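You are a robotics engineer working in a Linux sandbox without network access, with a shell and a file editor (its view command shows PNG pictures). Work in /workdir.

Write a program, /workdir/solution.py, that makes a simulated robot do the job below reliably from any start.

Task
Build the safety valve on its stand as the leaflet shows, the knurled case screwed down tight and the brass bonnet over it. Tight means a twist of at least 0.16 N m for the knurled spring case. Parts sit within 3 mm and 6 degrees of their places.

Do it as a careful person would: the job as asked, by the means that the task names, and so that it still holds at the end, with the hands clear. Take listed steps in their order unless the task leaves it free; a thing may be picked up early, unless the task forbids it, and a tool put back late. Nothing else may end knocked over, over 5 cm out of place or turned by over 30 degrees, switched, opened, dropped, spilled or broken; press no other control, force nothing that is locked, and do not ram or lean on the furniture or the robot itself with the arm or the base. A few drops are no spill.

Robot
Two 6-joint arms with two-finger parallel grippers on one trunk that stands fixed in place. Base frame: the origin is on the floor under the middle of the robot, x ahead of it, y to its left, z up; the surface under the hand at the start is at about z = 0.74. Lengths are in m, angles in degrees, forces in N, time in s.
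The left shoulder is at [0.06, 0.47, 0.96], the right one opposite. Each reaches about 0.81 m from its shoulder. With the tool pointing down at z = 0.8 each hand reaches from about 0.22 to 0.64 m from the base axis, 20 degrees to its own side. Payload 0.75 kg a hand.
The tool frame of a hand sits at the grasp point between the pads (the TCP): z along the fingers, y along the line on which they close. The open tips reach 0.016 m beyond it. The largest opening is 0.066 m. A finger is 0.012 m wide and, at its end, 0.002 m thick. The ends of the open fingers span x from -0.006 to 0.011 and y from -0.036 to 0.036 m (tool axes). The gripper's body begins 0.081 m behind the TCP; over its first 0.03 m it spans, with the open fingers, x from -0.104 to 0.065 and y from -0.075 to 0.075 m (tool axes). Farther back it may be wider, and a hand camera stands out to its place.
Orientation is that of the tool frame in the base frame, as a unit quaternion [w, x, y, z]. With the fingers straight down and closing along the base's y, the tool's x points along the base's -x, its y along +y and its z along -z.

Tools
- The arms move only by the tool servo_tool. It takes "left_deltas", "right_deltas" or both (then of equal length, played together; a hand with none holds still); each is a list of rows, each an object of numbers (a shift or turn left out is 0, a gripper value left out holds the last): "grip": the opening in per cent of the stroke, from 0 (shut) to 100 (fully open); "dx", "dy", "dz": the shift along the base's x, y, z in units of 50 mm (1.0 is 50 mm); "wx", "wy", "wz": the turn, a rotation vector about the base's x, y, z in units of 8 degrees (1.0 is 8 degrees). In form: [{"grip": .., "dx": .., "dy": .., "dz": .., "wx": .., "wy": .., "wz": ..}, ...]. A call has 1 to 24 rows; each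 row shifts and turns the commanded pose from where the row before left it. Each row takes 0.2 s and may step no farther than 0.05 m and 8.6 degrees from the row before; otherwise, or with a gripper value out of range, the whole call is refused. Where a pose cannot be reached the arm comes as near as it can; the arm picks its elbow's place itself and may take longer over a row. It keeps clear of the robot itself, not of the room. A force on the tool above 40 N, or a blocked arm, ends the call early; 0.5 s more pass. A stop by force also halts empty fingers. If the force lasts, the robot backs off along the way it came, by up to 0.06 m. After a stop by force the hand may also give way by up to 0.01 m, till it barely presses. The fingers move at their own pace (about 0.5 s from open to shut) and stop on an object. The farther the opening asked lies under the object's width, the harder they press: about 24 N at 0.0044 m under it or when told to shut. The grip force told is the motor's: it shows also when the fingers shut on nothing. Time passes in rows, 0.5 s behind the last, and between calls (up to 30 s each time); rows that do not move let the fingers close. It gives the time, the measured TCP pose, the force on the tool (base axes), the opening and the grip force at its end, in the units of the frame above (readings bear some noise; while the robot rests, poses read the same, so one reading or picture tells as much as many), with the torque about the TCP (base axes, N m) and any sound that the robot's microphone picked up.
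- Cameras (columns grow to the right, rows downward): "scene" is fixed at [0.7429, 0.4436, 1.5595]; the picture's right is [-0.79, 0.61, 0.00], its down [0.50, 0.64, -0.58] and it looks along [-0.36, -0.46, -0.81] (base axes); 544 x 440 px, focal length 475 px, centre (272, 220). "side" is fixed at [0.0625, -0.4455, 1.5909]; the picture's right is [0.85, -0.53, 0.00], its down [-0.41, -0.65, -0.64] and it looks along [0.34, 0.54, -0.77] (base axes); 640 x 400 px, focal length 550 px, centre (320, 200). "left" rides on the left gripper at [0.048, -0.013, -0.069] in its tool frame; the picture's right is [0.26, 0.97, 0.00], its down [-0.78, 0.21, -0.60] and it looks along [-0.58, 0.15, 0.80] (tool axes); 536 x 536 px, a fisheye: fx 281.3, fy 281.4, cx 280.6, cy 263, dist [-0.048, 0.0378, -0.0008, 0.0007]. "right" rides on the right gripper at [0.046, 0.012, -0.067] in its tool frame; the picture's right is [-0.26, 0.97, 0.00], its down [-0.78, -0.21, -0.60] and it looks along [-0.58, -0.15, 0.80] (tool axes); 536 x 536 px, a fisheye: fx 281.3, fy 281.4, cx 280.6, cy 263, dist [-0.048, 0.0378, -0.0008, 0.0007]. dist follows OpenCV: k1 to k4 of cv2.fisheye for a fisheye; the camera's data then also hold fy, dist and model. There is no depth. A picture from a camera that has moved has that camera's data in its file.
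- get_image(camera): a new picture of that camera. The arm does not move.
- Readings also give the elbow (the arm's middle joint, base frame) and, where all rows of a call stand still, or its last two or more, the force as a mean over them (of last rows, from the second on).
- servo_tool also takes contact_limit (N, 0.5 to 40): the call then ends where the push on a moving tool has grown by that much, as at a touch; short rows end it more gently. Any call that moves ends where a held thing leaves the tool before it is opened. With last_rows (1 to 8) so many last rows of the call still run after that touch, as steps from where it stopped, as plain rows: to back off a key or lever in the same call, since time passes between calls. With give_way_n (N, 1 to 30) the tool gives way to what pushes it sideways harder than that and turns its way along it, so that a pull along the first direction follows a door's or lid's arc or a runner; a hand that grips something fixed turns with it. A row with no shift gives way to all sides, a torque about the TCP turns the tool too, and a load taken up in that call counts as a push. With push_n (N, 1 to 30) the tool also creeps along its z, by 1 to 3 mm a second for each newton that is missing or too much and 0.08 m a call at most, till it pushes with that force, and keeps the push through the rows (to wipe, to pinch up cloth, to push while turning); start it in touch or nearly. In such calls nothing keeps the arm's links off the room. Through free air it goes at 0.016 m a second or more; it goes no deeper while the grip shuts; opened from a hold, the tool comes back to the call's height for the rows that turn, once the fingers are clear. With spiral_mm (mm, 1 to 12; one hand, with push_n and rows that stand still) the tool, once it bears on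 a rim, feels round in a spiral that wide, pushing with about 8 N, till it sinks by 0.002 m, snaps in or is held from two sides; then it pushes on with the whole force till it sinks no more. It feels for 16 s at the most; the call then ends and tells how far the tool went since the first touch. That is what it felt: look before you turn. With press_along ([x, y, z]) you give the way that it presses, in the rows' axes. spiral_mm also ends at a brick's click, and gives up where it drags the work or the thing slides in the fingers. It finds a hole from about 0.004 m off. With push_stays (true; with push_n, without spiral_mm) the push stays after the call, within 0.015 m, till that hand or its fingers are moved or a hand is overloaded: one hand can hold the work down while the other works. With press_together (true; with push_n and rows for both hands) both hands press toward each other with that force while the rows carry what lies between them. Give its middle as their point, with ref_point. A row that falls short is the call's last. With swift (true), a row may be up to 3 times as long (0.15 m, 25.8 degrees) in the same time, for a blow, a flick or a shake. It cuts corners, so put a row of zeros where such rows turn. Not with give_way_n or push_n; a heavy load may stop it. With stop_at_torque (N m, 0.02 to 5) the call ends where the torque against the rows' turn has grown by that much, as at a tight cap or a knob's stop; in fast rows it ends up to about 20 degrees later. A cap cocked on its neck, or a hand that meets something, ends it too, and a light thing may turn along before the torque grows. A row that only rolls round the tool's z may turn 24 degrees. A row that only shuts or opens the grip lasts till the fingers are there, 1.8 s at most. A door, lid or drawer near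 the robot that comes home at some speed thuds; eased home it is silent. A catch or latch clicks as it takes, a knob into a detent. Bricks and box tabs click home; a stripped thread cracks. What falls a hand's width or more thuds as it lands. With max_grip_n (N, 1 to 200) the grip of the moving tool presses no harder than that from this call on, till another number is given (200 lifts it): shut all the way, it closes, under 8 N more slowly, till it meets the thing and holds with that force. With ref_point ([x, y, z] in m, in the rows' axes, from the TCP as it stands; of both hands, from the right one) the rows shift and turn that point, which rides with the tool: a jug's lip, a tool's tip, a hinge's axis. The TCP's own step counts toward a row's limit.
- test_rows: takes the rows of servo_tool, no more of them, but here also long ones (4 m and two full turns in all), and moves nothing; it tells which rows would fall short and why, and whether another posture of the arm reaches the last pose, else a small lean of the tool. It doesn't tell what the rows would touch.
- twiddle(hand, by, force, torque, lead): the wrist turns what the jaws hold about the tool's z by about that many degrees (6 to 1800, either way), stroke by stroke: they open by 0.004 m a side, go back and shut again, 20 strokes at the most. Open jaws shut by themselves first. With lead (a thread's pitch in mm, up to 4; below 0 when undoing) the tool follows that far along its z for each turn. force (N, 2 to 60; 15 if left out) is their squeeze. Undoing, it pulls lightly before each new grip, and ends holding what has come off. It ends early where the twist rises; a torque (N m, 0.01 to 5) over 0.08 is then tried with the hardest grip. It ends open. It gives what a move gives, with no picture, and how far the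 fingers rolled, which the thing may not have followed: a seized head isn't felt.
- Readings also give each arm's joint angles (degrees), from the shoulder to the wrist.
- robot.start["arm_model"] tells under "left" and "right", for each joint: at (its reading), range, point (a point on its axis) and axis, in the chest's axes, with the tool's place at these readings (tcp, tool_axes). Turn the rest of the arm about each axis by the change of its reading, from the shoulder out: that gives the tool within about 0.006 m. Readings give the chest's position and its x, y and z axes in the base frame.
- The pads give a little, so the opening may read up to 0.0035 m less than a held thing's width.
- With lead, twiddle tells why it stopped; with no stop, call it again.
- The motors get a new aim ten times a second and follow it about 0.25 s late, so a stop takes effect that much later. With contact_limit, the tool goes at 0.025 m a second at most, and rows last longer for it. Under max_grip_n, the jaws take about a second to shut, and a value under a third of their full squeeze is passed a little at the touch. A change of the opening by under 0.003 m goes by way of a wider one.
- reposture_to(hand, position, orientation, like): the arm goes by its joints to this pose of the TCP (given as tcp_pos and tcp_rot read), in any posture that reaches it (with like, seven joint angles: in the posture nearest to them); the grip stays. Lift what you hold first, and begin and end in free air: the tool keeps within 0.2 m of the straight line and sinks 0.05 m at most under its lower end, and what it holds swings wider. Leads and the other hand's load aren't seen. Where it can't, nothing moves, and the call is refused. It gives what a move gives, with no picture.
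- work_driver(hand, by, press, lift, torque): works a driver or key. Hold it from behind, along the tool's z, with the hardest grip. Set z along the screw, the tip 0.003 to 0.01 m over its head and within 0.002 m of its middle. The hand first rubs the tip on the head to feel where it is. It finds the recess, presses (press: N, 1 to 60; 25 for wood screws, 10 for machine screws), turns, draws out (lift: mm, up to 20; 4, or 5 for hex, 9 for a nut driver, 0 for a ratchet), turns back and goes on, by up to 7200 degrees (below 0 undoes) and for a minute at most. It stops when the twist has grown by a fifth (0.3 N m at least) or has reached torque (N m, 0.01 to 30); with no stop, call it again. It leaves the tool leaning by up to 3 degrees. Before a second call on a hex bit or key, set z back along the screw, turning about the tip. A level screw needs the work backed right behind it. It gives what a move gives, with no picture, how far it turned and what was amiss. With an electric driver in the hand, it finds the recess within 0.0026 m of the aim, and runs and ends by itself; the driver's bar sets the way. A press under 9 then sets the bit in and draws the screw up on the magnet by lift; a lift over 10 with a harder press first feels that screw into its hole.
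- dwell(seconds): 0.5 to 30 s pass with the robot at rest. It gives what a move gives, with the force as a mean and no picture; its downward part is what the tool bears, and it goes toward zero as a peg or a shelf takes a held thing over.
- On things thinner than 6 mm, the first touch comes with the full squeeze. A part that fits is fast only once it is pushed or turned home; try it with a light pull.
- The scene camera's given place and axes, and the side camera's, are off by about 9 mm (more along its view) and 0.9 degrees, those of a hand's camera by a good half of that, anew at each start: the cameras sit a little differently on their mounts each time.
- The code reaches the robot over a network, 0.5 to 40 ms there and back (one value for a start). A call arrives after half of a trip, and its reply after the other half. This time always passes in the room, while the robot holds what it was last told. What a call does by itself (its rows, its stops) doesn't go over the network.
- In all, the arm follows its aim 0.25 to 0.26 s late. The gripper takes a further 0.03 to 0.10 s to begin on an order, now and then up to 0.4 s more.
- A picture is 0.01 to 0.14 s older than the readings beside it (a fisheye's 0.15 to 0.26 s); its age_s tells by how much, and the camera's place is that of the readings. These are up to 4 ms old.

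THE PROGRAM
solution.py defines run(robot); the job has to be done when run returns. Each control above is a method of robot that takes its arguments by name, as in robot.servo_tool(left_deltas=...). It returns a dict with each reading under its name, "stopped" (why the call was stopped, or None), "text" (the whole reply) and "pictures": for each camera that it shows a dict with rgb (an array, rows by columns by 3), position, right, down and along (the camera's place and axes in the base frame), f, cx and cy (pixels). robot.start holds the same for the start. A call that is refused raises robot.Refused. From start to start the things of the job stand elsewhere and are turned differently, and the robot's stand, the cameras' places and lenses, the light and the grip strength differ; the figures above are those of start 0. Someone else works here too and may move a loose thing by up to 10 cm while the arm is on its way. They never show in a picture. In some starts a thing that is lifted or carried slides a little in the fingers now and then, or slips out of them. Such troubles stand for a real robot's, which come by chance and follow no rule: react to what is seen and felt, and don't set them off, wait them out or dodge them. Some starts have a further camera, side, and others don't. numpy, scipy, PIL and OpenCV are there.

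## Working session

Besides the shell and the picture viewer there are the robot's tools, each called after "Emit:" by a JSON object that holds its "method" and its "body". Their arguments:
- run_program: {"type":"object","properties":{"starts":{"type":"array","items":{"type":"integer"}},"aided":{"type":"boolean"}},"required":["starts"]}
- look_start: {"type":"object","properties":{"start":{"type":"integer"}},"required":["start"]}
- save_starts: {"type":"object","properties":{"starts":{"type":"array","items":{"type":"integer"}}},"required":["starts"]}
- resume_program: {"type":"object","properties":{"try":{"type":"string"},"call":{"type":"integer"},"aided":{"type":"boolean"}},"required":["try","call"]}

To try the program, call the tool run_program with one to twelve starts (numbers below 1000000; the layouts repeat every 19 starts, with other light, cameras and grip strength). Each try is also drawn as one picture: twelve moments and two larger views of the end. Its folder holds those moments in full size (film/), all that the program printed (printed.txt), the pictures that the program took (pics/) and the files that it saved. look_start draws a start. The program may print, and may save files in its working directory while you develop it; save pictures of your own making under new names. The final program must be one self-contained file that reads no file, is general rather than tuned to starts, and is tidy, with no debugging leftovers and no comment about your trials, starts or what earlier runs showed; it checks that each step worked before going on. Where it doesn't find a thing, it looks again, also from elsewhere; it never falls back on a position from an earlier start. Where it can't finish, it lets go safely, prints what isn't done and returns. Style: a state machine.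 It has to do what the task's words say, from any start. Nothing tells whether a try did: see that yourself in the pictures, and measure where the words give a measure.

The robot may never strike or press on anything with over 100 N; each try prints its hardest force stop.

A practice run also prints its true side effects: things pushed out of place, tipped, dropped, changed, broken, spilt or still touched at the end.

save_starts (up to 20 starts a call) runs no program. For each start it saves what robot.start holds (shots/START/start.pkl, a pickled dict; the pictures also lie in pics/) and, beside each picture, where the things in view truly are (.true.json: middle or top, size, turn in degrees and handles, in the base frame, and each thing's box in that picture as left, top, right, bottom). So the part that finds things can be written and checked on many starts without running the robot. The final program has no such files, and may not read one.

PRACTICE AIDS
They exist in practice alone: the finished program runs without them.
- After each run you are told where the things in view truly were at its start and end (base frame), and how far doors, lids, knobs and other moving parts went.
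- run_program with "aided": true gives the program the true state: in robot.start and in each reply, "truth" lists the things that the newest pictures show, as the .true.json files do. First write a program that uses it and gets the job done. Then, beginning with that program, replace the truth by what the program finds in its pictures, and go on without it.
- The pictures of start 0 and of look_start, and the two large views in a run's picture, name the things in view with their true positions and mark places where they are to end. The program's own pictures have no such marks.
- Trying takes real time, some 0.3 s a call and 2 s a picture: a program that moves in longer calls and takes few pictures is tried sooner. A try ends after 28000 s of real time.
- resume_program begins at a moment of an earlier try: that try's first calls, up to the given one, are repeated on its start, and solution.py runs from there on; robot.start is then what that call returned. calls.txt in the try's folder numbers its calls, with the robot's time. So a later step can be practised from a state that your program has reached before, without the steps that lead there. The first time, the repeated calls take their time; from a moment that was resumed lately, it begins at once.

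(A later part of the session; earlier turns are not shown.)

```bash
cd /workdir; cat dev/p9_job.py
```

```text
# ---------------------------------------------------------------- the job

class Job(Workplace):
    """A state machine: each state is a method that does one step, checks it and returns the next state."""
    MOST_STEPS, MOST_MISHAPS = 400, 25
    TIGHT, AMPLE = 0.16, 0.23
    MIDDLE = np.array([(0.4, 0.05, TABLE_Z), (0.38, -0.08, TABLE_Z), (0.42, 0.18, TABLE_Z), (0.33, 0, TABLE_Z)])
    # Views for the survey: the spot looked at (ahead of the stand, toward the arm's side), distance, turn and lean.
    SURVEY = (((-0.03, 0.05), 0.2, 40, 0), ((-0.02, 0), 0.13, -20, 0), ((0, 0), 0.15, 10, 28), ((-0.04, 0.02), 0.13, 85, 5),
              ((0.12, 0.17), 0.18, 0, 10), ((-0.02, 0.27), 0.2, 0, 0))

    def __init__(self, robot):
        super().__init__(robot)
        self.part = self.grasp = self.origin = self.goal = self.target = None
        self.gripped, self.blocked, self.twist, self.tight = 0.0, 0, 0.0, False
        self.not_found = set()

    def run(self):
        state, mishaps = self.begin, 0
        for _ in range(self.MOST_STEPS):
            if state is None or mishaps > self.MOST_MISHAPS:
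                break
            try:
                state = state()
            except (Mishap, self.robot.Refused) as mishap:
                print(f'{state.__name__}: {mishap}')
                state, mishaps = self.recover, mishaps + 1
        self.withdraw()

    # ---- states that find things

    def begin(self):
        """Calibrates the cameras and the arms on the pictures of the start, and takes the hands aside."""
        for arm in self.arms[::-1]:
            self.calibrate(arm, View(self.robot.start['pictures'][arm.side], arm.opening))
        for arm in self.arms[::-1]:
            self.park(arm)
        return self.find_stand

    def find_stand(self):
        """Takes each camera that has not yet seen the stand over the table till it does."""
        calibration = self.scene.calibration
        for arm in self.arms:
            spots = [self.scene.stand.p] * 2 * bool(calibration.sightings) + list(self.MIDDLE * [1, arm.outward, 1])
            for spot, turn in zip(spots, (30, -20, 70, 0, -50, 50)):
                tool = self.planner.viewpoint(arm, spot, 0.18, turn * arm.outward)
                if tool and not calibration.knows(arm.linkage):
                    self.go(arm, tool)
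                    self.calibrate(arm, arm.picture())
            if not calibration.knows(arm.linkage):
                calibration.forget()
                raise Mishap(f'the {arm.side} camera does not find the stand')
        return self.survey

    def survey(self):
        """Looks over the table with both hands, which also refines the calibration, and finds the leaflet and the parts."""
        calibration, taken = self.scene.calibration, []
        for arm in self.arms:
            sightings = len(calibration.sightings)
            for (ahead, aside), distance, turn, lean in self.SURVEY:
                spot = self.scene.stand.p + [ahead, aside * arm.outward, 0]
                tool = self.planner.viewpoint(arm, spot, distance, turn * arm.outward, lean)
                if tool:
                    self.go(arm, tool)
                    taken.append((self.look()[0], arm, arm.q))
            if len(calibration.sightings) < sightings + 2:
                calibration.forget()
                raise Mishap(f'the {arm.side} camera does not see the stand where it was found')
        shots = [(view, calibration.tool(arm.linkage, q), arm.mount) for view, arm, q in taken]
        sights = self.sights(shots)
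        self.scene.leaflet, self.scene.bare = search_leaflet(sights), search_bare_table(sights)
        trace('stand', self.scene.stand.p * 1e3, calibration.values[2] / DEG, 'leaflet', self.scene.leaflet and (self.scene.leaflet.p * 1e3, rot_vector(self.scene.leaflet.R)[2] / DEG), 'bare', len(self.scene.bare))  #D
        for part in PARTS[::-1]:
            self.search(part, shots)
        return self.choose

    def choose(self):
        if CASE in self.built and not self.tight:
            return self.tighten
        loose = PARTS[len(self.built):]
        if not loose:
            return None
        missing = [part for part in loose if part not in self.scene.places and (part is loose[0] or part not in self.not_found)]
        self.part = missing[-1] if missing else loose[0]
        return self.locate if missing else self.plan

    def locate(self):
        if not self.hunt(self.part):
            if self.part in self.not_found:
                print(f'the {self.part.name} is nowhere to be seen')
                return None
            self.not_found.add(self.part)
        return self.choose

    # ---- states that fetch a part

    def plan(self):
        """Chooses how to take the part: straight to the valve, by way of a free spot, or after room has been made."""
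        part, planner = self.part, self.planner
        grasps, self.goal = planner.grasps(part, self.scene.places[part]), self.scene.on_valve(part)
        cost, self.grasp = planner.transfer(grasps, self.goal)
        trace('plan direct', cost)  #D
        if cost > 9:
            grasp, rest = planner.relay(part, grasps, cost - 1)
            if grasp:
                self.grasp, self.goal = grasp, rest
        if not self.grasp:
            return self.move_neighbour
        trace('plan', part.name, self.grasp.arm.side, self.grasp.hold.axis, self.grasp.station, self.grasp.opening * 1e3, self.grasp.arm.joints(self.grasp.tool) / DEG, 'goal', self.goal.p * 1e3, self.goal.axis)  #D
        return self.approach

    def move_neighbour(self):
        """Plans to take away a loose part that leaves the fingers no room."""
        planner, place = self.planner, self.scene.places[self.part]
        for other, there in self.scene.parts(self.part):
            distance = np.linalg.norm(there.p - place.p)
            if other in self.built or distance > 0.14 \
                    or not any(np.isfinite(planner.make_room(grasp, other)) for _, grasp in planner.grasps(self.part, place)):
                continue
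            spots = [spot for spot in self.scene.free_spots(other, Planner.BETWEEN_ARMS) if np.linalg.norm(spot - place.p) > distance + 0.04]
            grasps = planner.grasps(other, there)
            options = by_cost((*planner.transfer(grasps, rest), rest) for rest in Planner.rests(other, spots[:2]))
            if options:
                self.part, (_, self.grasp, self.goal) = other, options[0]
                return self.approach
        return self.shove

    def shove(self):
        """Pushes a part that can't be taken where it lies into the open, with the fingers shut."""
        try:
            arm, start, end = self.planner.shove(self.part)
        finally:
            self.lose(self.part)
        self.go(arm, start)
        self.look()
        arm.grip(0)
        self.descend(start, (0.06, 0.03, 0.012, 0))
        arm.follow(arm.line(end, 3 * MM), contact_limit=14)
        self.planner.failed.append(start)
        self.release()
        return self.choose

    def follow_part(self):
        """Looks at the part that is to be taken, and shifts the grasp with it. Its neighbours must not have moved."""
        old, shots = self.scene.places[self.part], [self.look()]
        fit, quality = self.remeasure(self.part, shots)
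        if quality < self.GOOD - 0.1:
            self.lose(self.part)
            raise Mishap(f'the {self.part.name} is not where it was')
        self.scene.places[self.part] = fit.place
        self.grasp.tool = Pose(fit.place.p, rot_between(old.axis, fit.place.axis)) @ Pose(-old.p) @ self.grasp.tool
        for part in self.review(shots, old.p):
            raise Mishap(f'the {part.name} is not where it was')

    def descend(self, tool, heights):
        """Lowers the open fingers toward a pose by these stops above it."""
        short = self.arm.lower(tool, Fingers.PAD, heights) - heights[-1]
        trace('descend', short * 1e3, (self.arm.tool.p - tool.p) * 1e3)  #D
        if self.arm.reply['stopped'] and short > 2 * MM or short > 5 * MM:
            self.planner.failed.append(tool)
            raise Mishap('the hand met something on its way down')

    def approach(self):
        """Comes over the part, looks again, and lowers the open fingers round it."""
        arm, grasp = self.grasp.arm, self.grasp
        self.go(arm, grasp.tool)
        self.follow_part()
        arm.grip(grasp.opening)
        place = self.scene.places[self.part]
        over = place.p[2] + self.part.rest_height(angle_between(place.axis, -UP)) + 0.012 - grasp.tool(Fingers.TIP)[2]
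        self.descend(grasp.tool, (over + 0.025, over + 0.006))
        self.follow_part()
        self.descend(grasp.tool, (over,))
        arm.centre(grasp.tool, Fingers.PAD, 1.0 * MM)
        self.lose(self.part)
        self.descend(grasp.tool, [*np.arange(over - 0.016, 0.012, -0.016), 0.006, 0])
        arm.centre(grasp.tool, Fingers.PAD)
        return self.take

    def take(self):
        arm, part = self.arm, self.part
        self.origin = self.grasp.tool @ self.grasp.hold
        hold = arm.tool.inv @ self.origin
        arm.grip(0)
        self.gripped = arm.opening
        trace('take', hold.p * 1e3, hold.axis, 'width', arm.opening * 1e3, Grasp.width(part) * 1e3, arm.reply[arm.side + '_gripper_force'])  #D
        if not -4 * MM < self.gripped - Grasp.width(part) < 2 * MM:
            self.planner.failed.append(self.grasp.tool)
            raise Mishap(f'the fingers did not close on the {part.name}')
        self.load = [(part, axis_pose(hold.p * [1, 0, 1], unit(hold.axis * [1, 0, 1])))]
        self.rise()
        return self.carry if self.held_well() else self.put_aside

    @property
    def holding(self):
        return bool(self.load) and self.arm.opening > self.gripped - 3 * MM

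    def held_well(self):
        """Measures how the part lies in the hand. Returns whether it is still held as it should be.

        Where it can't be made out, the load also gets the lowest pose to which it may have slid.
        """
        (part, hold), (view, tool, mount) = self.load[0], self.look()
        if not self.holding:
            raise Mishap(f'the {part.name} slipped out of the fingers')
        found, quality = PartSearch(part, [Sight(view, tool @ mount, [(view.fingers, tool)])]).in_hand(tool, hold)
        trace('hold', quality, (found.p - hold.p) * 1e3, (found.axis - hold.axis) / DEG, 'width', self.arm.opening * 1e3)  #D
        if quality < self.GOOD - 0.1:
            self.load = [(part, hold), (part, hold.shifted(-0.6 * part.height * tool.R[2]))]
            return False
        self.load = [(part, found)]
        return self.arm.opening < self.gripped + 2.5 * MM

    def carry(self):
        self.target = self.planner.setting(self.arm, *self.load[0], self.goal)[1]
        if not self.target:
            return self.put_aside
        self.go(self.arm, self.target)
        if np.linalg.norm((self.goal.p - self.scene.stand.p)[:2]) > 0.01:
            self.held_well()
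            return self.set_down
        return self.insert if self.held_well() else self.put_aside

    # ---- states that put a part down

    def aim(self):
        """The tool's pose that brings the part, as it lies in the hand now, to the goal; and the part's foot in the tool frame."""
        part, hold = self.load[0]
        R = rot_between(self.target.R @ hold.axis, self.goal.axis) @ self.target.R
        return Pose(self.goal.p - R @ hold.p, R), hold(-UP * part.height / 2)

    def release(self):
        if self.load:
            self.arm.grip(max(Grasp.opened(self.part, 9 * MM), self.arm.opening + 0.012))
        self.load = []
        self.rise()
        self.arm.grip(Arm.STROKE)

    def insert(self):
        """Centres the part over the place where the close fit begins, and slides it down to its seat."""
        arm, part = self.arm, self.part
        self.goal = self.scene.on_valve(part)
        entry = (Scene.ENTRIES[part] - Scene.LANDINGS[part]) * MM
        target, foot = self.aim()
        if self.planner.lift(target, self.load) > entry + 0.035:
            arm.lower(target, foot, entry + np.array([0.06, 0.044, 0.028, 0.012]))
            if not self.held_well():
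                return self.put_aside
        self.goal = self.scene.on_valve(part).shifted(rot_z(2.4 * self.blocked) @ [0.8 * MM * (self.blocked > 1), 0, 0])
        target, foot = self.aim()
        arm.lower(target, foot, (entry + 0.009, entry + 0.004))
        centred = arm.centre(target, foot)
        trace('centred', centred, (arm.tool(foot) - target(foot)) * 1e3, arm.nudge / DEG)  #D
        short = arm.lower(target, foot, [*np.arange(entry - 0.008, 0.008, -0.014), -0.003]) if centred else entry
        trace('seated', (arm.tool(foot) - target(foot)) * 1e3, arm.reply[arm.side + '_wrist_force'], arm.opening * 1e3)  #D
        if self.holding and short > min(entry - 0.005, 0.012):
            print(f'insert: the {part.name} did not go home')
            self.blocked += 1
            self.planner.failed.append(target)
            self.rise()
            return self.carry if self.held_well() and self.blocked % 3 else self.put_aside
        self.scene.places[part] = self.scene.on_valve(part)
        self.release()
        return self.inspect

    def put_aside(self):
        """Takes a part that is badly held to where it can be put down and taken anew."""
        part, hold = self.load[0]
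        here = self.arm.tool(hold.p)
        rests = Planner.rests(part, self.scene.free_spots(part, here))
        if self.origin.p[2] < self.scene.floor(self.origin.p) + 0.045 and np.linalg.norm((self.origin.p - here)[:2]) < 0.02:
            rests.append(self.origin)
        options = [(self.planner.setting(self.arm, part, hold, rest), rest) for rest in rests]
        options = by_cost((cost + 12 * np.linalg.norm((rest.p - here)[:2]) + 2 * (rest.axis[2] < 0.9), tool, rest) for (cost, tool), rest in options)
        if not options:
            raise Mishap(f'there is nowhere to put the {part.name} down')
        _, self.target, self.goal = options[0]
        trace('aside', self.goal.p * 1e3, self.goal.axis)  #D
        self.go(self.arm, self.target)
        self.held_well()
        return self.set_down

    def set_down(self):
        target, foot = self.aim()
        short = self.arm.lower(target, self.load[0][1].p, (0.05, 0.02, 0.006, -0.001))
        trace('set down', short * 1e3)  #D
        self.scene.places[self.part] = self.goal
        self.release()
        return self.choose

    def inspect(self):
        """Looks whether the part sits on the valve as it should. One that hangs too high is taken again."""
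        part, seat = self.part, self.scene.on_valve(self.part, Scene.SEATS)
        if part in self.built:
            self.built.remove(part)
        for turn in (0, 55, -55):
            shots = self.look_at(seat.p, 0.09, turn, 22)
            place, support = PartSearch(part, self.sights(shots, part)).on_valve(seat) if shots else (None, 0)
            trace('inspect', part.name, support, place and ((place.p - seat.p) * 1e3, angle_between(place.axis, UP) / DEG))  #D
            if support > 0.6:
                break
        else:
            self.scene.places.pop(part, None)
            self.hints[part] = seat.p
            print(f'inspect: the {part.name} is not on the valve')
            return self.choose
        self.scene.places[part] = place
        if place.p[2] < self.scene.on_valve(part).p[2] + 2.5 * MM and angle_between(place.axis, UP) < 5 * DEG:
            self.built.append(part)
            self.blocked = 0
        if part is CASE:
            self.tight = self.twist >= self.TIGHT and place.p[2] < seat.p[2] + 1.5 * MM
        return self.choose

    # ---- screwing the case down

    def turn(self, start, end, rows=1, **options):
        """Turns the hand about the valve from one angle of the stroke to another. Returns whether it was stopped."""
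        arm, grasp = self.arm, self.grasp
        angles = np.linspace(start, end, int(abs(end - start) / (6.5 * DEG)) + 2)[1:]
        if abs(grasp.hold.axis[0]) < 0.05:
            path = [arm.aim + np.r_[np.zeros(5), angle - start] for angle in angles]
        else:
            path = [arm.joints(grasp.spun(angle)) for angle in angles]
        return bool(arm.follow(path * rows, **options))

    def tighten(self):
        """Turns the case stroke by stroke till it takes hold, then by small steps till the twist is ample."""
        self.part, self.twist = CASE, 0.0
        seat = self.scene.on_valve(CASE, Scene.SEATS)
        self.grasp = grasp = self.planner.screwing(seat.shifted((self.scene.places[CASE].p - seat.p) * UP / 3))
        if not grasp:
            raise Mishap('no hand can turn the spring case')
        arm, half, opening = grasp.arm, Planner.HALF_STROKE, Grasp.opened(CASE, 8 * MM)
        trace('screwing', arm.side, grasp.hold.axis, arm.joints(grasp.spun(-half)) / DEG, arm.joints(grasp.spun(half)) / DEG)  #D
        self.go(arm, grasp.spun(-half))
        self.look()
        arm.grip(opening)
        self.descend(grasp.spun(-half), (0.024, 0.008, 0))
        free_twists, seated, wrenches = [0.08], False, 0
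        for _ in range(24):
            arm.centre(grasp.spun(-half), Fingers.PAD, 1.2 * MM)
            arm.grip(0)
            if abs(arm.opening - Grasp.width(CASE)) > 4 * MM:
                raise Mishap('the fingers did not close on the spring case')
            if seated:
                self.wrench(np.median(free_twists))
                seated, wrenches = self.twist > self.TIGHT / 2, wrenches + 1
            else:
                seated = self.turn(-half, half, stop_at_torque=0.1) or arm.twist > np.median(free_twists) + 0.12
                free_twists += [] if seated else [arm.twist]
                trace('stroke', seated, wrap(rot_vector(grasp.tool.R @ arm.tool.R.T)[2]) / DEG, arm.twist, (arm.tool(Fingers.PAD) - grasp.tool(Fingers.PAD)) * 1e3, arm.opening * 1e3)  #D
            arm.grip(opening)
            if self.twist >= (self.AMPLE if wrenches < 2 else self.TIGHT):
                break
            if self.turn(wrap(rot_vector(grasp.tool.R @ arm.tool.R.T)[2]), -half):
                raise Mishap('the open hand was stopped at the spring case')
        self.release()
        if self.twist < self.TIGHT:
            raise Mishap('the spring case did not become tight')
        return self.inspect

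    def wrench(self, friction):
        """Turns on by small steps, and notes the twist that the case holds against."""
        angles, twists = np.arange(0, 43, 3) * DEG - Planner.HALF_STROKE, []
        for start, end in zip(angles, angles[1:]):
            if self.turn(start, end, rows=3):
                raise Mishap('the hand was stopped on the spring case')
            twists.append(self.arm.twist - friction)
            if len(twists) > 1 and min(twists[-2:]) >= self.AMPLE:
                break
        self.twist = max(map(min, twists, twists[1:]))
        trace('wrench', friction, np.array(twists), self.twist)  #D

    # ---- when something went wrong, and the end

    def recover(self):
        """Frees the hand and raises it. A part that is still held is put aside; one that is not is looked for."""
        if not self.part:
            return self.find_stand
        arm = self.arm
        if self.load:
            arm.grip(0)
            if self.holding:
                self.rise()
                return self.put_aside
            self.hints[self.part] = arm.tool(self.load[0][1].p)
            self.load = []
        arm.grip(min(arm.opening + 0.012, Arm.STROKE) if abs(arm.reply[arm.side + '_gripper_force']) > 3 else arm.opening)
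        self.rise()
        arm.grip(Arm.STROKE)
        over_valve = np.linalg.norm((arm.tool.p - self.scene.stand.p)[:2]) < 0.035
        return self.inspect if over_valve and self.part in PARTS[:len(self.built) + 1] else self.choose

    def withdraw(self):
        """Puts down what is held, takes the hand away, and tells what is left undone."""
        steps = [self.put_aside, self.set_down] * bool(self.load) + [self.release, lambda: self.park(self.arm)] * bool(self.part)
        for step in steps:
            try:
                if self.load or step not in (self.set_down, self.release):
                    step()
            except (Mishap, self.robot.Refused) as mishap:
                print(f'withdraw: {mishap}')
        undone = [f'the {part.name} is not fitted' for part in PARTS if part not in self.built]
        undone += ['the spring case is not tight'] * (not self.tight)
        print('Not done: ' + '; '.join(undone) if undone else f'The valve is built; the case holds {self.twist:.2f} N m.')


def run(robot):
    Job(robot).run()
```

```bash
cd /workdir; cat dev/p1_geom.py dev/p2_shapes.py
```

```text
"""Builds the safety valve on its stand: spindle, spring, collar, spring case, bonnet.

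The hand cameras are the measuring instruments. Each is calibrated on its own fingers, each arm on
the stand, and every part is located by fitting its outline to the edges in the pictures.
"""
from functools import cache, cached_property

import cv2
import numpy as np
from scipy.spatial import ConvexHull
from scipy.spatial.transform import Rotation

MM = 1e-3
DEG = np.pi / 180
TABLE_Z = 0.74
UP = np.array([0.0, 0.0, 1.0])


# ---------------------------------------------------------------- geometry

def unit(v):
    return v / np.maximum(np.linalg.norm(v, axis=-1, keepdims=True), 1e-12)


def rot(vector):
    return cv2.Rodrigues(np.array(vector, float))[0]


def rot_vector(R):
    return Rotation.from_matrix(R).as_rotvec()


def rot_x(a):
    return rot([a, 0, 0])


def rot_y(a):
    return rot([0, a, 0])


def rot_z(a):
    return rot([0, 0, a])


def rot_between(a, b):
    """The least rotation that takes the unit vector a to b."""
    axis = np.cross(a, b)
    if np.linalg.norm(axis) < 1e-9:
        axis = np.cross(a, np.roll(a, 1) * [1, -1, 2])
    return rot(unit(axis) * angle_between(a, b))


def angle_between(a, b):
    return np.arctan2(np.linalg.norm(np.cross(a, b)), np.dot(a, b))


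def wrap(a):
    return (a + np.pi) % (2 * np.pi) - np.pi


def skew(v):
    return np.array([[0, -v[2], v[1]], [v[2], 0, -v[0]], [-v[1], v[0], 0]])


class Pose:
    """A rigid placement. Small changes of it are six numbers, shift and turn, in its own axes."""

    def __init__(self, p=(0, 0, 0), R=np.eye(3)):
        self.p, self.R = np.array(p, float), np.array(R, float)

    def __matmul__(self, other):
        return Pose(self.p + self.R @ other.p, self.R @ other.R)

    def __call__(self, points):
        return np.asarray(points) @ self.R.T + self.p

    @property
    def inv(self):
        return Pose(-self.p @ self.R, self.R.T)

    @property
    def axis(self):
        return self.R[:, 2]

    def shifted(self, shift):
        return Pose(self.p + shift, self.R)

    def changed(self, change):
        return self @ Pose(change[:3], rot(change[3:]))

    def change_to(self, other):
        step = self.inv @ other
        return np.r_[step.p, rot_vector(step.R)]

    def adjoint(self):
        """Takes a small change in this frame's axes to the same change in its parent's."""
        return np.block([[self.R, skew(self.p) @ self.R], [np.zeros((3, 3)), self.R]])


def axis_pose(centre, axis):
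    """A pose with the given z axis and a level y axis."""
    return Pose(centre, rot_z(np.arctan2(axis[1], axis[0])) @ rot_y(angle_between(axis, UP)))


def grid(*ranges):
    return np.stack(np.meshgrid(*ranges, indexing='ij'), -1).reshape(-1, len(ranges))


def stiffness(shift, turn):
    """The information matrix of a pose known to these standard deviations."""
    return np.diag(1 / np.r_[np.broadcast_to(shift, 3), np.broadcast_to(turn, 3)] ** 2)


# ---------------------------------------------------------------- shapes

ANY_EDGE = (0.0, 0.0, 0.0)
TO_BRIGHT = (0.58, 0.58, 0.58)
TO_DARK = (-0.58, -0.58, -0.58)
TO_GREEN = (-0.41, 0.82, -0.41)
FROM_BROWN = (-0.71, 0.0, 0.71)


def edge_rows(points, tangents, cue):
    """Edge samples: place, direction, and the change of colour expected toward their right."""
    return np.hstack([points, np.broadcast_to(tangents, points.shape), np.broadcast_to(cue, points.shape)])


def circle(radius, height, cue=ANY_EDGE, centre=(0, 0), count=48):
    a = (np.arange(count) + 0.5) * 2 * np.pi / count
    points = np.c_[centre[0] + radius * np.cos(a), centre[1] + radius * np.sin(a), np.full(count, height)]
    return edge_rows(points * MM, np.c_[-np.sin(a), np.cos(a), 0 * a], cue)


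def line(start, end, cue=ANY_EDGE, spacing=3.0):
    start, end = np.array(start, float), np.array(end, float)
    count = max(2, round(np.linalg.norm(end - start) / spacing))
    share = (np.arange(count)[:, None] + 1) / (count + 1)
    return edge_rows((start + (end - start) * share) * MM, unit(end - start), cue)


def rectangle(x0, x1, y0, y1):
    corners = [(x0, y0), (x1, y0), (x1, y1), (x0, y1)]
    return list(zip(corners, corners[1:] + corners[:1]))


def slab_span(start, step, low, high):
    step = np.where(np.abs(step) < 1e-12, 1e-12, step)
    a, b = (low - start) / step, (high - start) / step
    return np.minimum(a, b), np.maximum(a, b)


class Solid:
    """Cylinders (radius, from, to) on the z axis and boxes (x0, x1, y0, y1, z0, z1), in mm."""
    FRINGE = 0.0

    def __init__(self, cylinders=(), boxes=()):
        self.cylinders = np.reshape(cylinders, (-1, 3)) * MM
        self.boxes = np.reshape(boxes, (-1, 3, 2)) * MM

    def hides(self, points, eye, grow=0.0):
        """Whether the solid lies between each point and the eye."""
        step = eye - points
        hidden = np.zeros(points.shape[:-1], bool)
        a = np.maximum((step[..., :2] ** 2).sum(-1), 1e-12)
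        nearest = -(points[..., :2] * step[..., :2]).sum(-1) / a
        miss = (points[..., :2] ** 2).sum(-1) - a * nearest ** 2
        for radius, low, high in self.cylinders:
            half = np.sqrt(np.maximum((radius + grow) ** 2 - miss, 0) / a)
            enter, leave = slab_span(points[..., 2], step[..., 2], low - grow, high + grow)
            hidden |= np.maximum(np.maximum(enter, nearest - half), 0) < np.minimum(np.minimum(leave, nearest + half), 1)
        for box in self.boxes:
            enter, leave = slab_span(points, step, box[:, 0] - grow, box[:, 1] + grow)
            hidden |= np.maximum(enter.max(-1), 0) < np.minimum(leave.min(-1), 1)
        return hidden

    def distance(self, points):
        gaps = [np.hypot(np.maximum(np.hypot(points[..., 0], points[..., 1]) - radius, 0),
                         np.maximum(np.maximum(low - points[..., 2], points[..., 2] - high), 0))
                for radius, low, high in self.cylinders]
        gaps += [np.linalg.norm(np.maximum(np.maximum(box[:, 0] - points, points - box[:, 1]), 0), axis=-1)
                 for box in self.boxes]
        return np.min(gaps, 0)

    def box_edges(self, eye, cue):
        """The outline of the boxes against the table."""
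        rows = []
        for (x0, x1), (y0, y1), (z0, z1) in self.boxes / MM:
            for a, b in rectangle(x0, x1, y0, y1):
                outward = unit(np.array([b[1] - a[1], a[0] - b[0]]))
                z = z0 if outward @ (eye[:2] / MM - a) > 0 else z1
                rows.append(line((*a, z), (*b, z), cue, 4.0))
        return np.vstack(rows)


class Bench(Solid):
    """The stand with the valve's base, and the rack fixed beside it. The origin is on the table under the valve."""
    MARKS = np.vstack([line((*a, 10.1), (*b, 10.1), TO_DARK) for a, b in rectangle(-45.5, -34.3, -37.1, 37.1)]
                      + [circle(3.9, 9.8, TO_DARK, (i * 37, j * 49), 12) for i in (-1, 1) for j in (-1, 1)]
                      + [circle(30.1, 23.3, FROM_BROWN), circle(14.8, 36, count=24), circle(7.5, 34, TO_BRIGHT, count=20)]
                      + [circle(3.9, 13.8, TO_DARK, centre, 12) for centre in ((60, 138), (-100, 182))]
                      + [circle(7.7, 14, TO_BRIGHT, (35, 160), 16)])

    def __init__(self):
        super().__init__([(25, 10, 18), (30.1, 20.3, 23.3), (14.8, 23.3, 34)],
                         [(-47.8, 47.8, -59.8, 59.8, 0, 10), (-110.2, 70.2, 128, 192, 0, 14)])

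    def outline(self, eye):
        rows = np.vstack([self.box_edges(eye, TO_GREEN), self.MARKS])
        return rows[~self.hides(rows[:, :3], eye, -0.5 * MM)]

    def floor(self, points):
        """The height of the table, plate or rack under each point."""
        inside = ((points[..., None, :2] > self.boxes[:, :2, 0]) & (points[..., None, :2] < self.boxes[:, :2, 1])).all(-1)
        return (inside * self.boxes[:, 2, 1]).max(-1)


class Leaflet:
    """The leaning card. The origin is the middle of its lower edge, x points under it."""
    HALF_WIDTH, SLOPE = 0.21, unit(np.array([0.193, 0, 0.265]))

    def distance(self, points):
        return np.max([points @ np.cross(self.SLOPE, [0, 1, 0]), np.abs(points[..., 1]) - self.HALF_WIDTH - 0.02,
                       points[..., 2] - 0.27], 0) - 0.005


LEAFLET = Leaflet()
BENCH = Bench()
TRUNK = Solid(boxes=[(-300, 182, -620, 620, 700, 843), (-20, 130, 400, 540, 843, 1010), (-20, 130, -540, -400, 843, 1010)])


class Lathe(Solid):
    """A turned part: its outer profile (radius, height) from foot to top and the radii of the holes in its ends, in mm.

    The origin is in the middle of the axis.
    """

    def __init__(self, name, profile, holes, colour, handed=True, lying_tilt=90):
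        self.name, self.colour, self.handed, self.lying_tilt = name, colour, handed, lying_tilt
        profile = np.array(profile, float)
        half = profile[-1, 1] / 2
        self.profile = (profile - [0, half]) * MM
        self.height, self.radius = 2 * half * MM, self.profile[:, 0].max()
        self.turn_step = 10 if half > 20 else 20
        self.holes = [(end, radius * MM, circle(radius, end * half, TO_BRIGHT, count=int(12 + radius)))
                      for end, radius in zip((-1, 1), holes) if radius]
        steps = np.diff(self.profile, axis=0)
        self.normals = np.vstack([(0, -1), unit(steps[:, ::-1] * [1, -1]), (0, 1)])
        slices = []
        for (r0, z0), (r1, z1) in zip(profile, profile[1:]):
            cuts = np.linspace(0, 1, 2 + int(abs(r1 - r0) / 1.5))
            slices += [(min(r0 + (r1 - r0) * a, r0 + (r1 - r0) * b), z0 - half + (z1 - z0) * a, z0 - half + (z1 - z0) * b)
                       for a, b in zip(cuts, cuts[1:]) if z1 > z0]
        super().__init__(slices)
        corners = [i for i in range(len(profile)) if self.normals[i, 0] * self.normals[i + 1, 1] > self.normals[i, 1] * self.normals[i + 1, 0]]
        counts = [int(10 + 2 * profile[i, 0]) for i in corners]
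        self.rims = np.vstack([circle(*self.profile[i] / MM, count=n) for i, n in zip(corners, counts)])
        self.rim_corner = np.repeat(corners, counts)
        counts = np.round(steps[:, 1] / (1.7 * MM)).astype(int)
        self.flank_face = np.repeat(np.arange(len(steps)), counts)
        self.flanks = self.profile[self.flank_face] + steps[self.flank_face] * np.concatenate([(np.arange(n) + 0.5) / n for n in counts if n])[:, None]

    def silhouette(self, eye):
        """Points and directions of the outline, with the background to their right."""
        points, tangents = self.rims[:, :3], self.rims[:, 3:6]
        radial = np.cross(tangents, UP)
        below, above = (radial * self.normals[self.rim_corner + k, :1] + UP * self.normals[self.rim_corner + k, 1:] for k in (0, 1))
        on_rim = (below * (eye - points)).sum(1) * (above * (eye - points)).sum(1) < 0
        pieces = [np.hstack([points, tangents, below + above])[on_rim]]
        normal = self.normals[self.flank_face + 1]
        cosine = (self.flanks[:, 0] - normal[:, 1] / normal[:, 0] * (eye[2] - self.flanks[:, 1])) / max(np.hypot(*eye[:2]), 1e-9)
        grazed = np.abs(cosine) < 1
        flanks, normal = self.flanks[grazed], normal[grazed]
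        for side in (-1, 1):
            turn = np.arctan2(eye[1], eye[0]) + side * np.arccos(cosine[grazed])
            radial = np.c_[np.cos(turn), np.sin(turn), 0 * turn]
            pieces.append(np.hstack([radial * flanks[:, :1] + UP * flanks[:, 1:], UP * normal[:, :1] - radial * normal[:, 1:],
                                     radial * normal[:, :1] + UP * normal[:, 1:]]))
        points, tangents, outward = np.split(np.vstack(pieces), 3, axis=1)
        tangents = tangents * np.sign((np.cross(tangents, eye - points) * outward).sum(1, keepdims=True))
        free = ~self.hides(points + 0.3 * MM * unit(outward) - 2 * (eye - points), eye)
        return points[free], tangents[free]

    @cached_property
    def stencils(self):
        """For an eye toward +x at every 10 degrees of elevation: outline points and their outward normals."""
        stencils = []
        for elevation in np.clip(np.arange(-90, 91, 10), -88, 88) * DEG:
            eye = 0.22 * np.array([np.cos(elevation), 0, np.sin(elevation)])
            points, tangents = self.silhouette(eye)
            flat = np.cross(points, unit(eye))
            chosen = [0]
            while len(chosen) < 28:
                chosen.append(np.linalg.norm(flat[:, None] - flat[chosen], axis=-1).min(1).argmax())
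            stencils.append((points[chosen], unit(np.cross(tangents, eye - points))[chosen]))
        return np.array(stencils)

    def rest_height(self, tilt):
        """The height of the middle over the surface that the part touches at this tilt."""
        return (self.profile[:, 0] * np.sin(tilt) - self.profile[:, 1] * np.cos(tilt)).max()

    def outline(self, eye):
        rows = [edge_rows(*self.silhouette(eye), ANY_EDGE)]
        rows += [ring * np.r_[1, 1, 1, end, end, end, 1, 1, 1] for end, _, ring in self.holes
                 if end * unit(eye - ring[0, 2] * UP)[2] > 0.3]
        return np.vstack(rows)


SPINDLE = Lathe('spindle', [(5.9, 0), (6.9, 1.5), (6.9, 11.8), (11.8, 11.8), (11.8, 16.6), (4.5, 16.6), (4.5, 66.3), (2.3, 72)],
                (0, 0), (-0.06, -0.08, 0.09, 0.09), lying_tilt=98)
SPRING = Lathe('spring', [(6.7, 0), (8.1, 1.4), (8.1, 28.6), (6.7, 30)], (0, 0), (-0.28, 0.1, 0.13, 0.14), handed=False)
COLLAR = Lathe('collar', [(10.6, 0), (11.3, 0.7), (11.3, 8.5), (10.6, 9.2)], (5.5, 5.5), (0.32, -0.35, 0.15, 0.2), handed=False)
CASE = Lathe('spring case', [(19.1, 0), (19.1, 35.5), (19.9, 37), (19.9, 58), (18.3, 61)], (15.5, 5.45), (0.08, -0.38, 0.17, 0.14))
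BONNET = Lathe('bonnet', [(29, 0), (29, 1), (24.1, 9.1), (23.9, 67.3), (28, 75.6), (28, 76.6)], (0, 0), (0.0, -0.54, 0.17, 0.19))
PARTS = (SPINDLE, SPRING, COLLAR, CASE, BONNET)


class Fingers:
    """The two fingers at a given opening, in the tool frame."""
    TIP, PAD = UP * 0.016, UP * 0.01
    FRINGE = 0.8 * MM
    EDGES = np.vstack([line((14.65, 17.85, -20), (7.7, 2.8, 14.6), TO_BRIGHT, 1.6),
                       line((6.7, 0, 16), (-1.7, 0, 16), TO_BRIGHT, 1.2),
                       line((-2.6, 0.05, 15.5), (-22.7, 5.7, -40), TO_BRIGHT, 2.4)])
    PIECES = [ConvexHull(np.array(corners) * MM).equations for corners in (
        [(x, y, 16) for x in (-2.4, 7.4) for y in (0, 2.2)]
        + [(-28.5, 7, -56), (-28.5, 30, -56), (22, 33.5, -56), (27, 6, -56)],
        [(x, y, z) for x in (0, 30) for y in (4, 36) for z in (-35, -70)])]

    def __init__(self, width):
        self.half = width / 2

    def outline(self, eye):
        rows = self.EDGES + np.r_[0, self.half, np.zeros(7)]
        return np.vstack([rows, rows * [1, -1, 1, -1, 1, -1, 1, 1, 1]])

    def hides(self, points, eye, grow=0.0):
        hidden = np.zeros(points.shape[:-1], bool)
        for side in (1, -1):
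            start, end = (np.asarray(p) * [1, side, 1] - [0, self.half, 0] for p in (points, eye))
            for planes in self.PIECES:
                out, rate = start @ planes[:, :3].T + planes[:, 3] - grow, (end - start) @ planes[:, :3].T
                cross = -out / np.where(np.abs(rate) < 1e-12, 1e-12, rate)
                hidden |= np.where(rate < 0, cross, 0).max(-1) < np.where(rate >= 0, cross, 1).min(-1)
        return hidden
```

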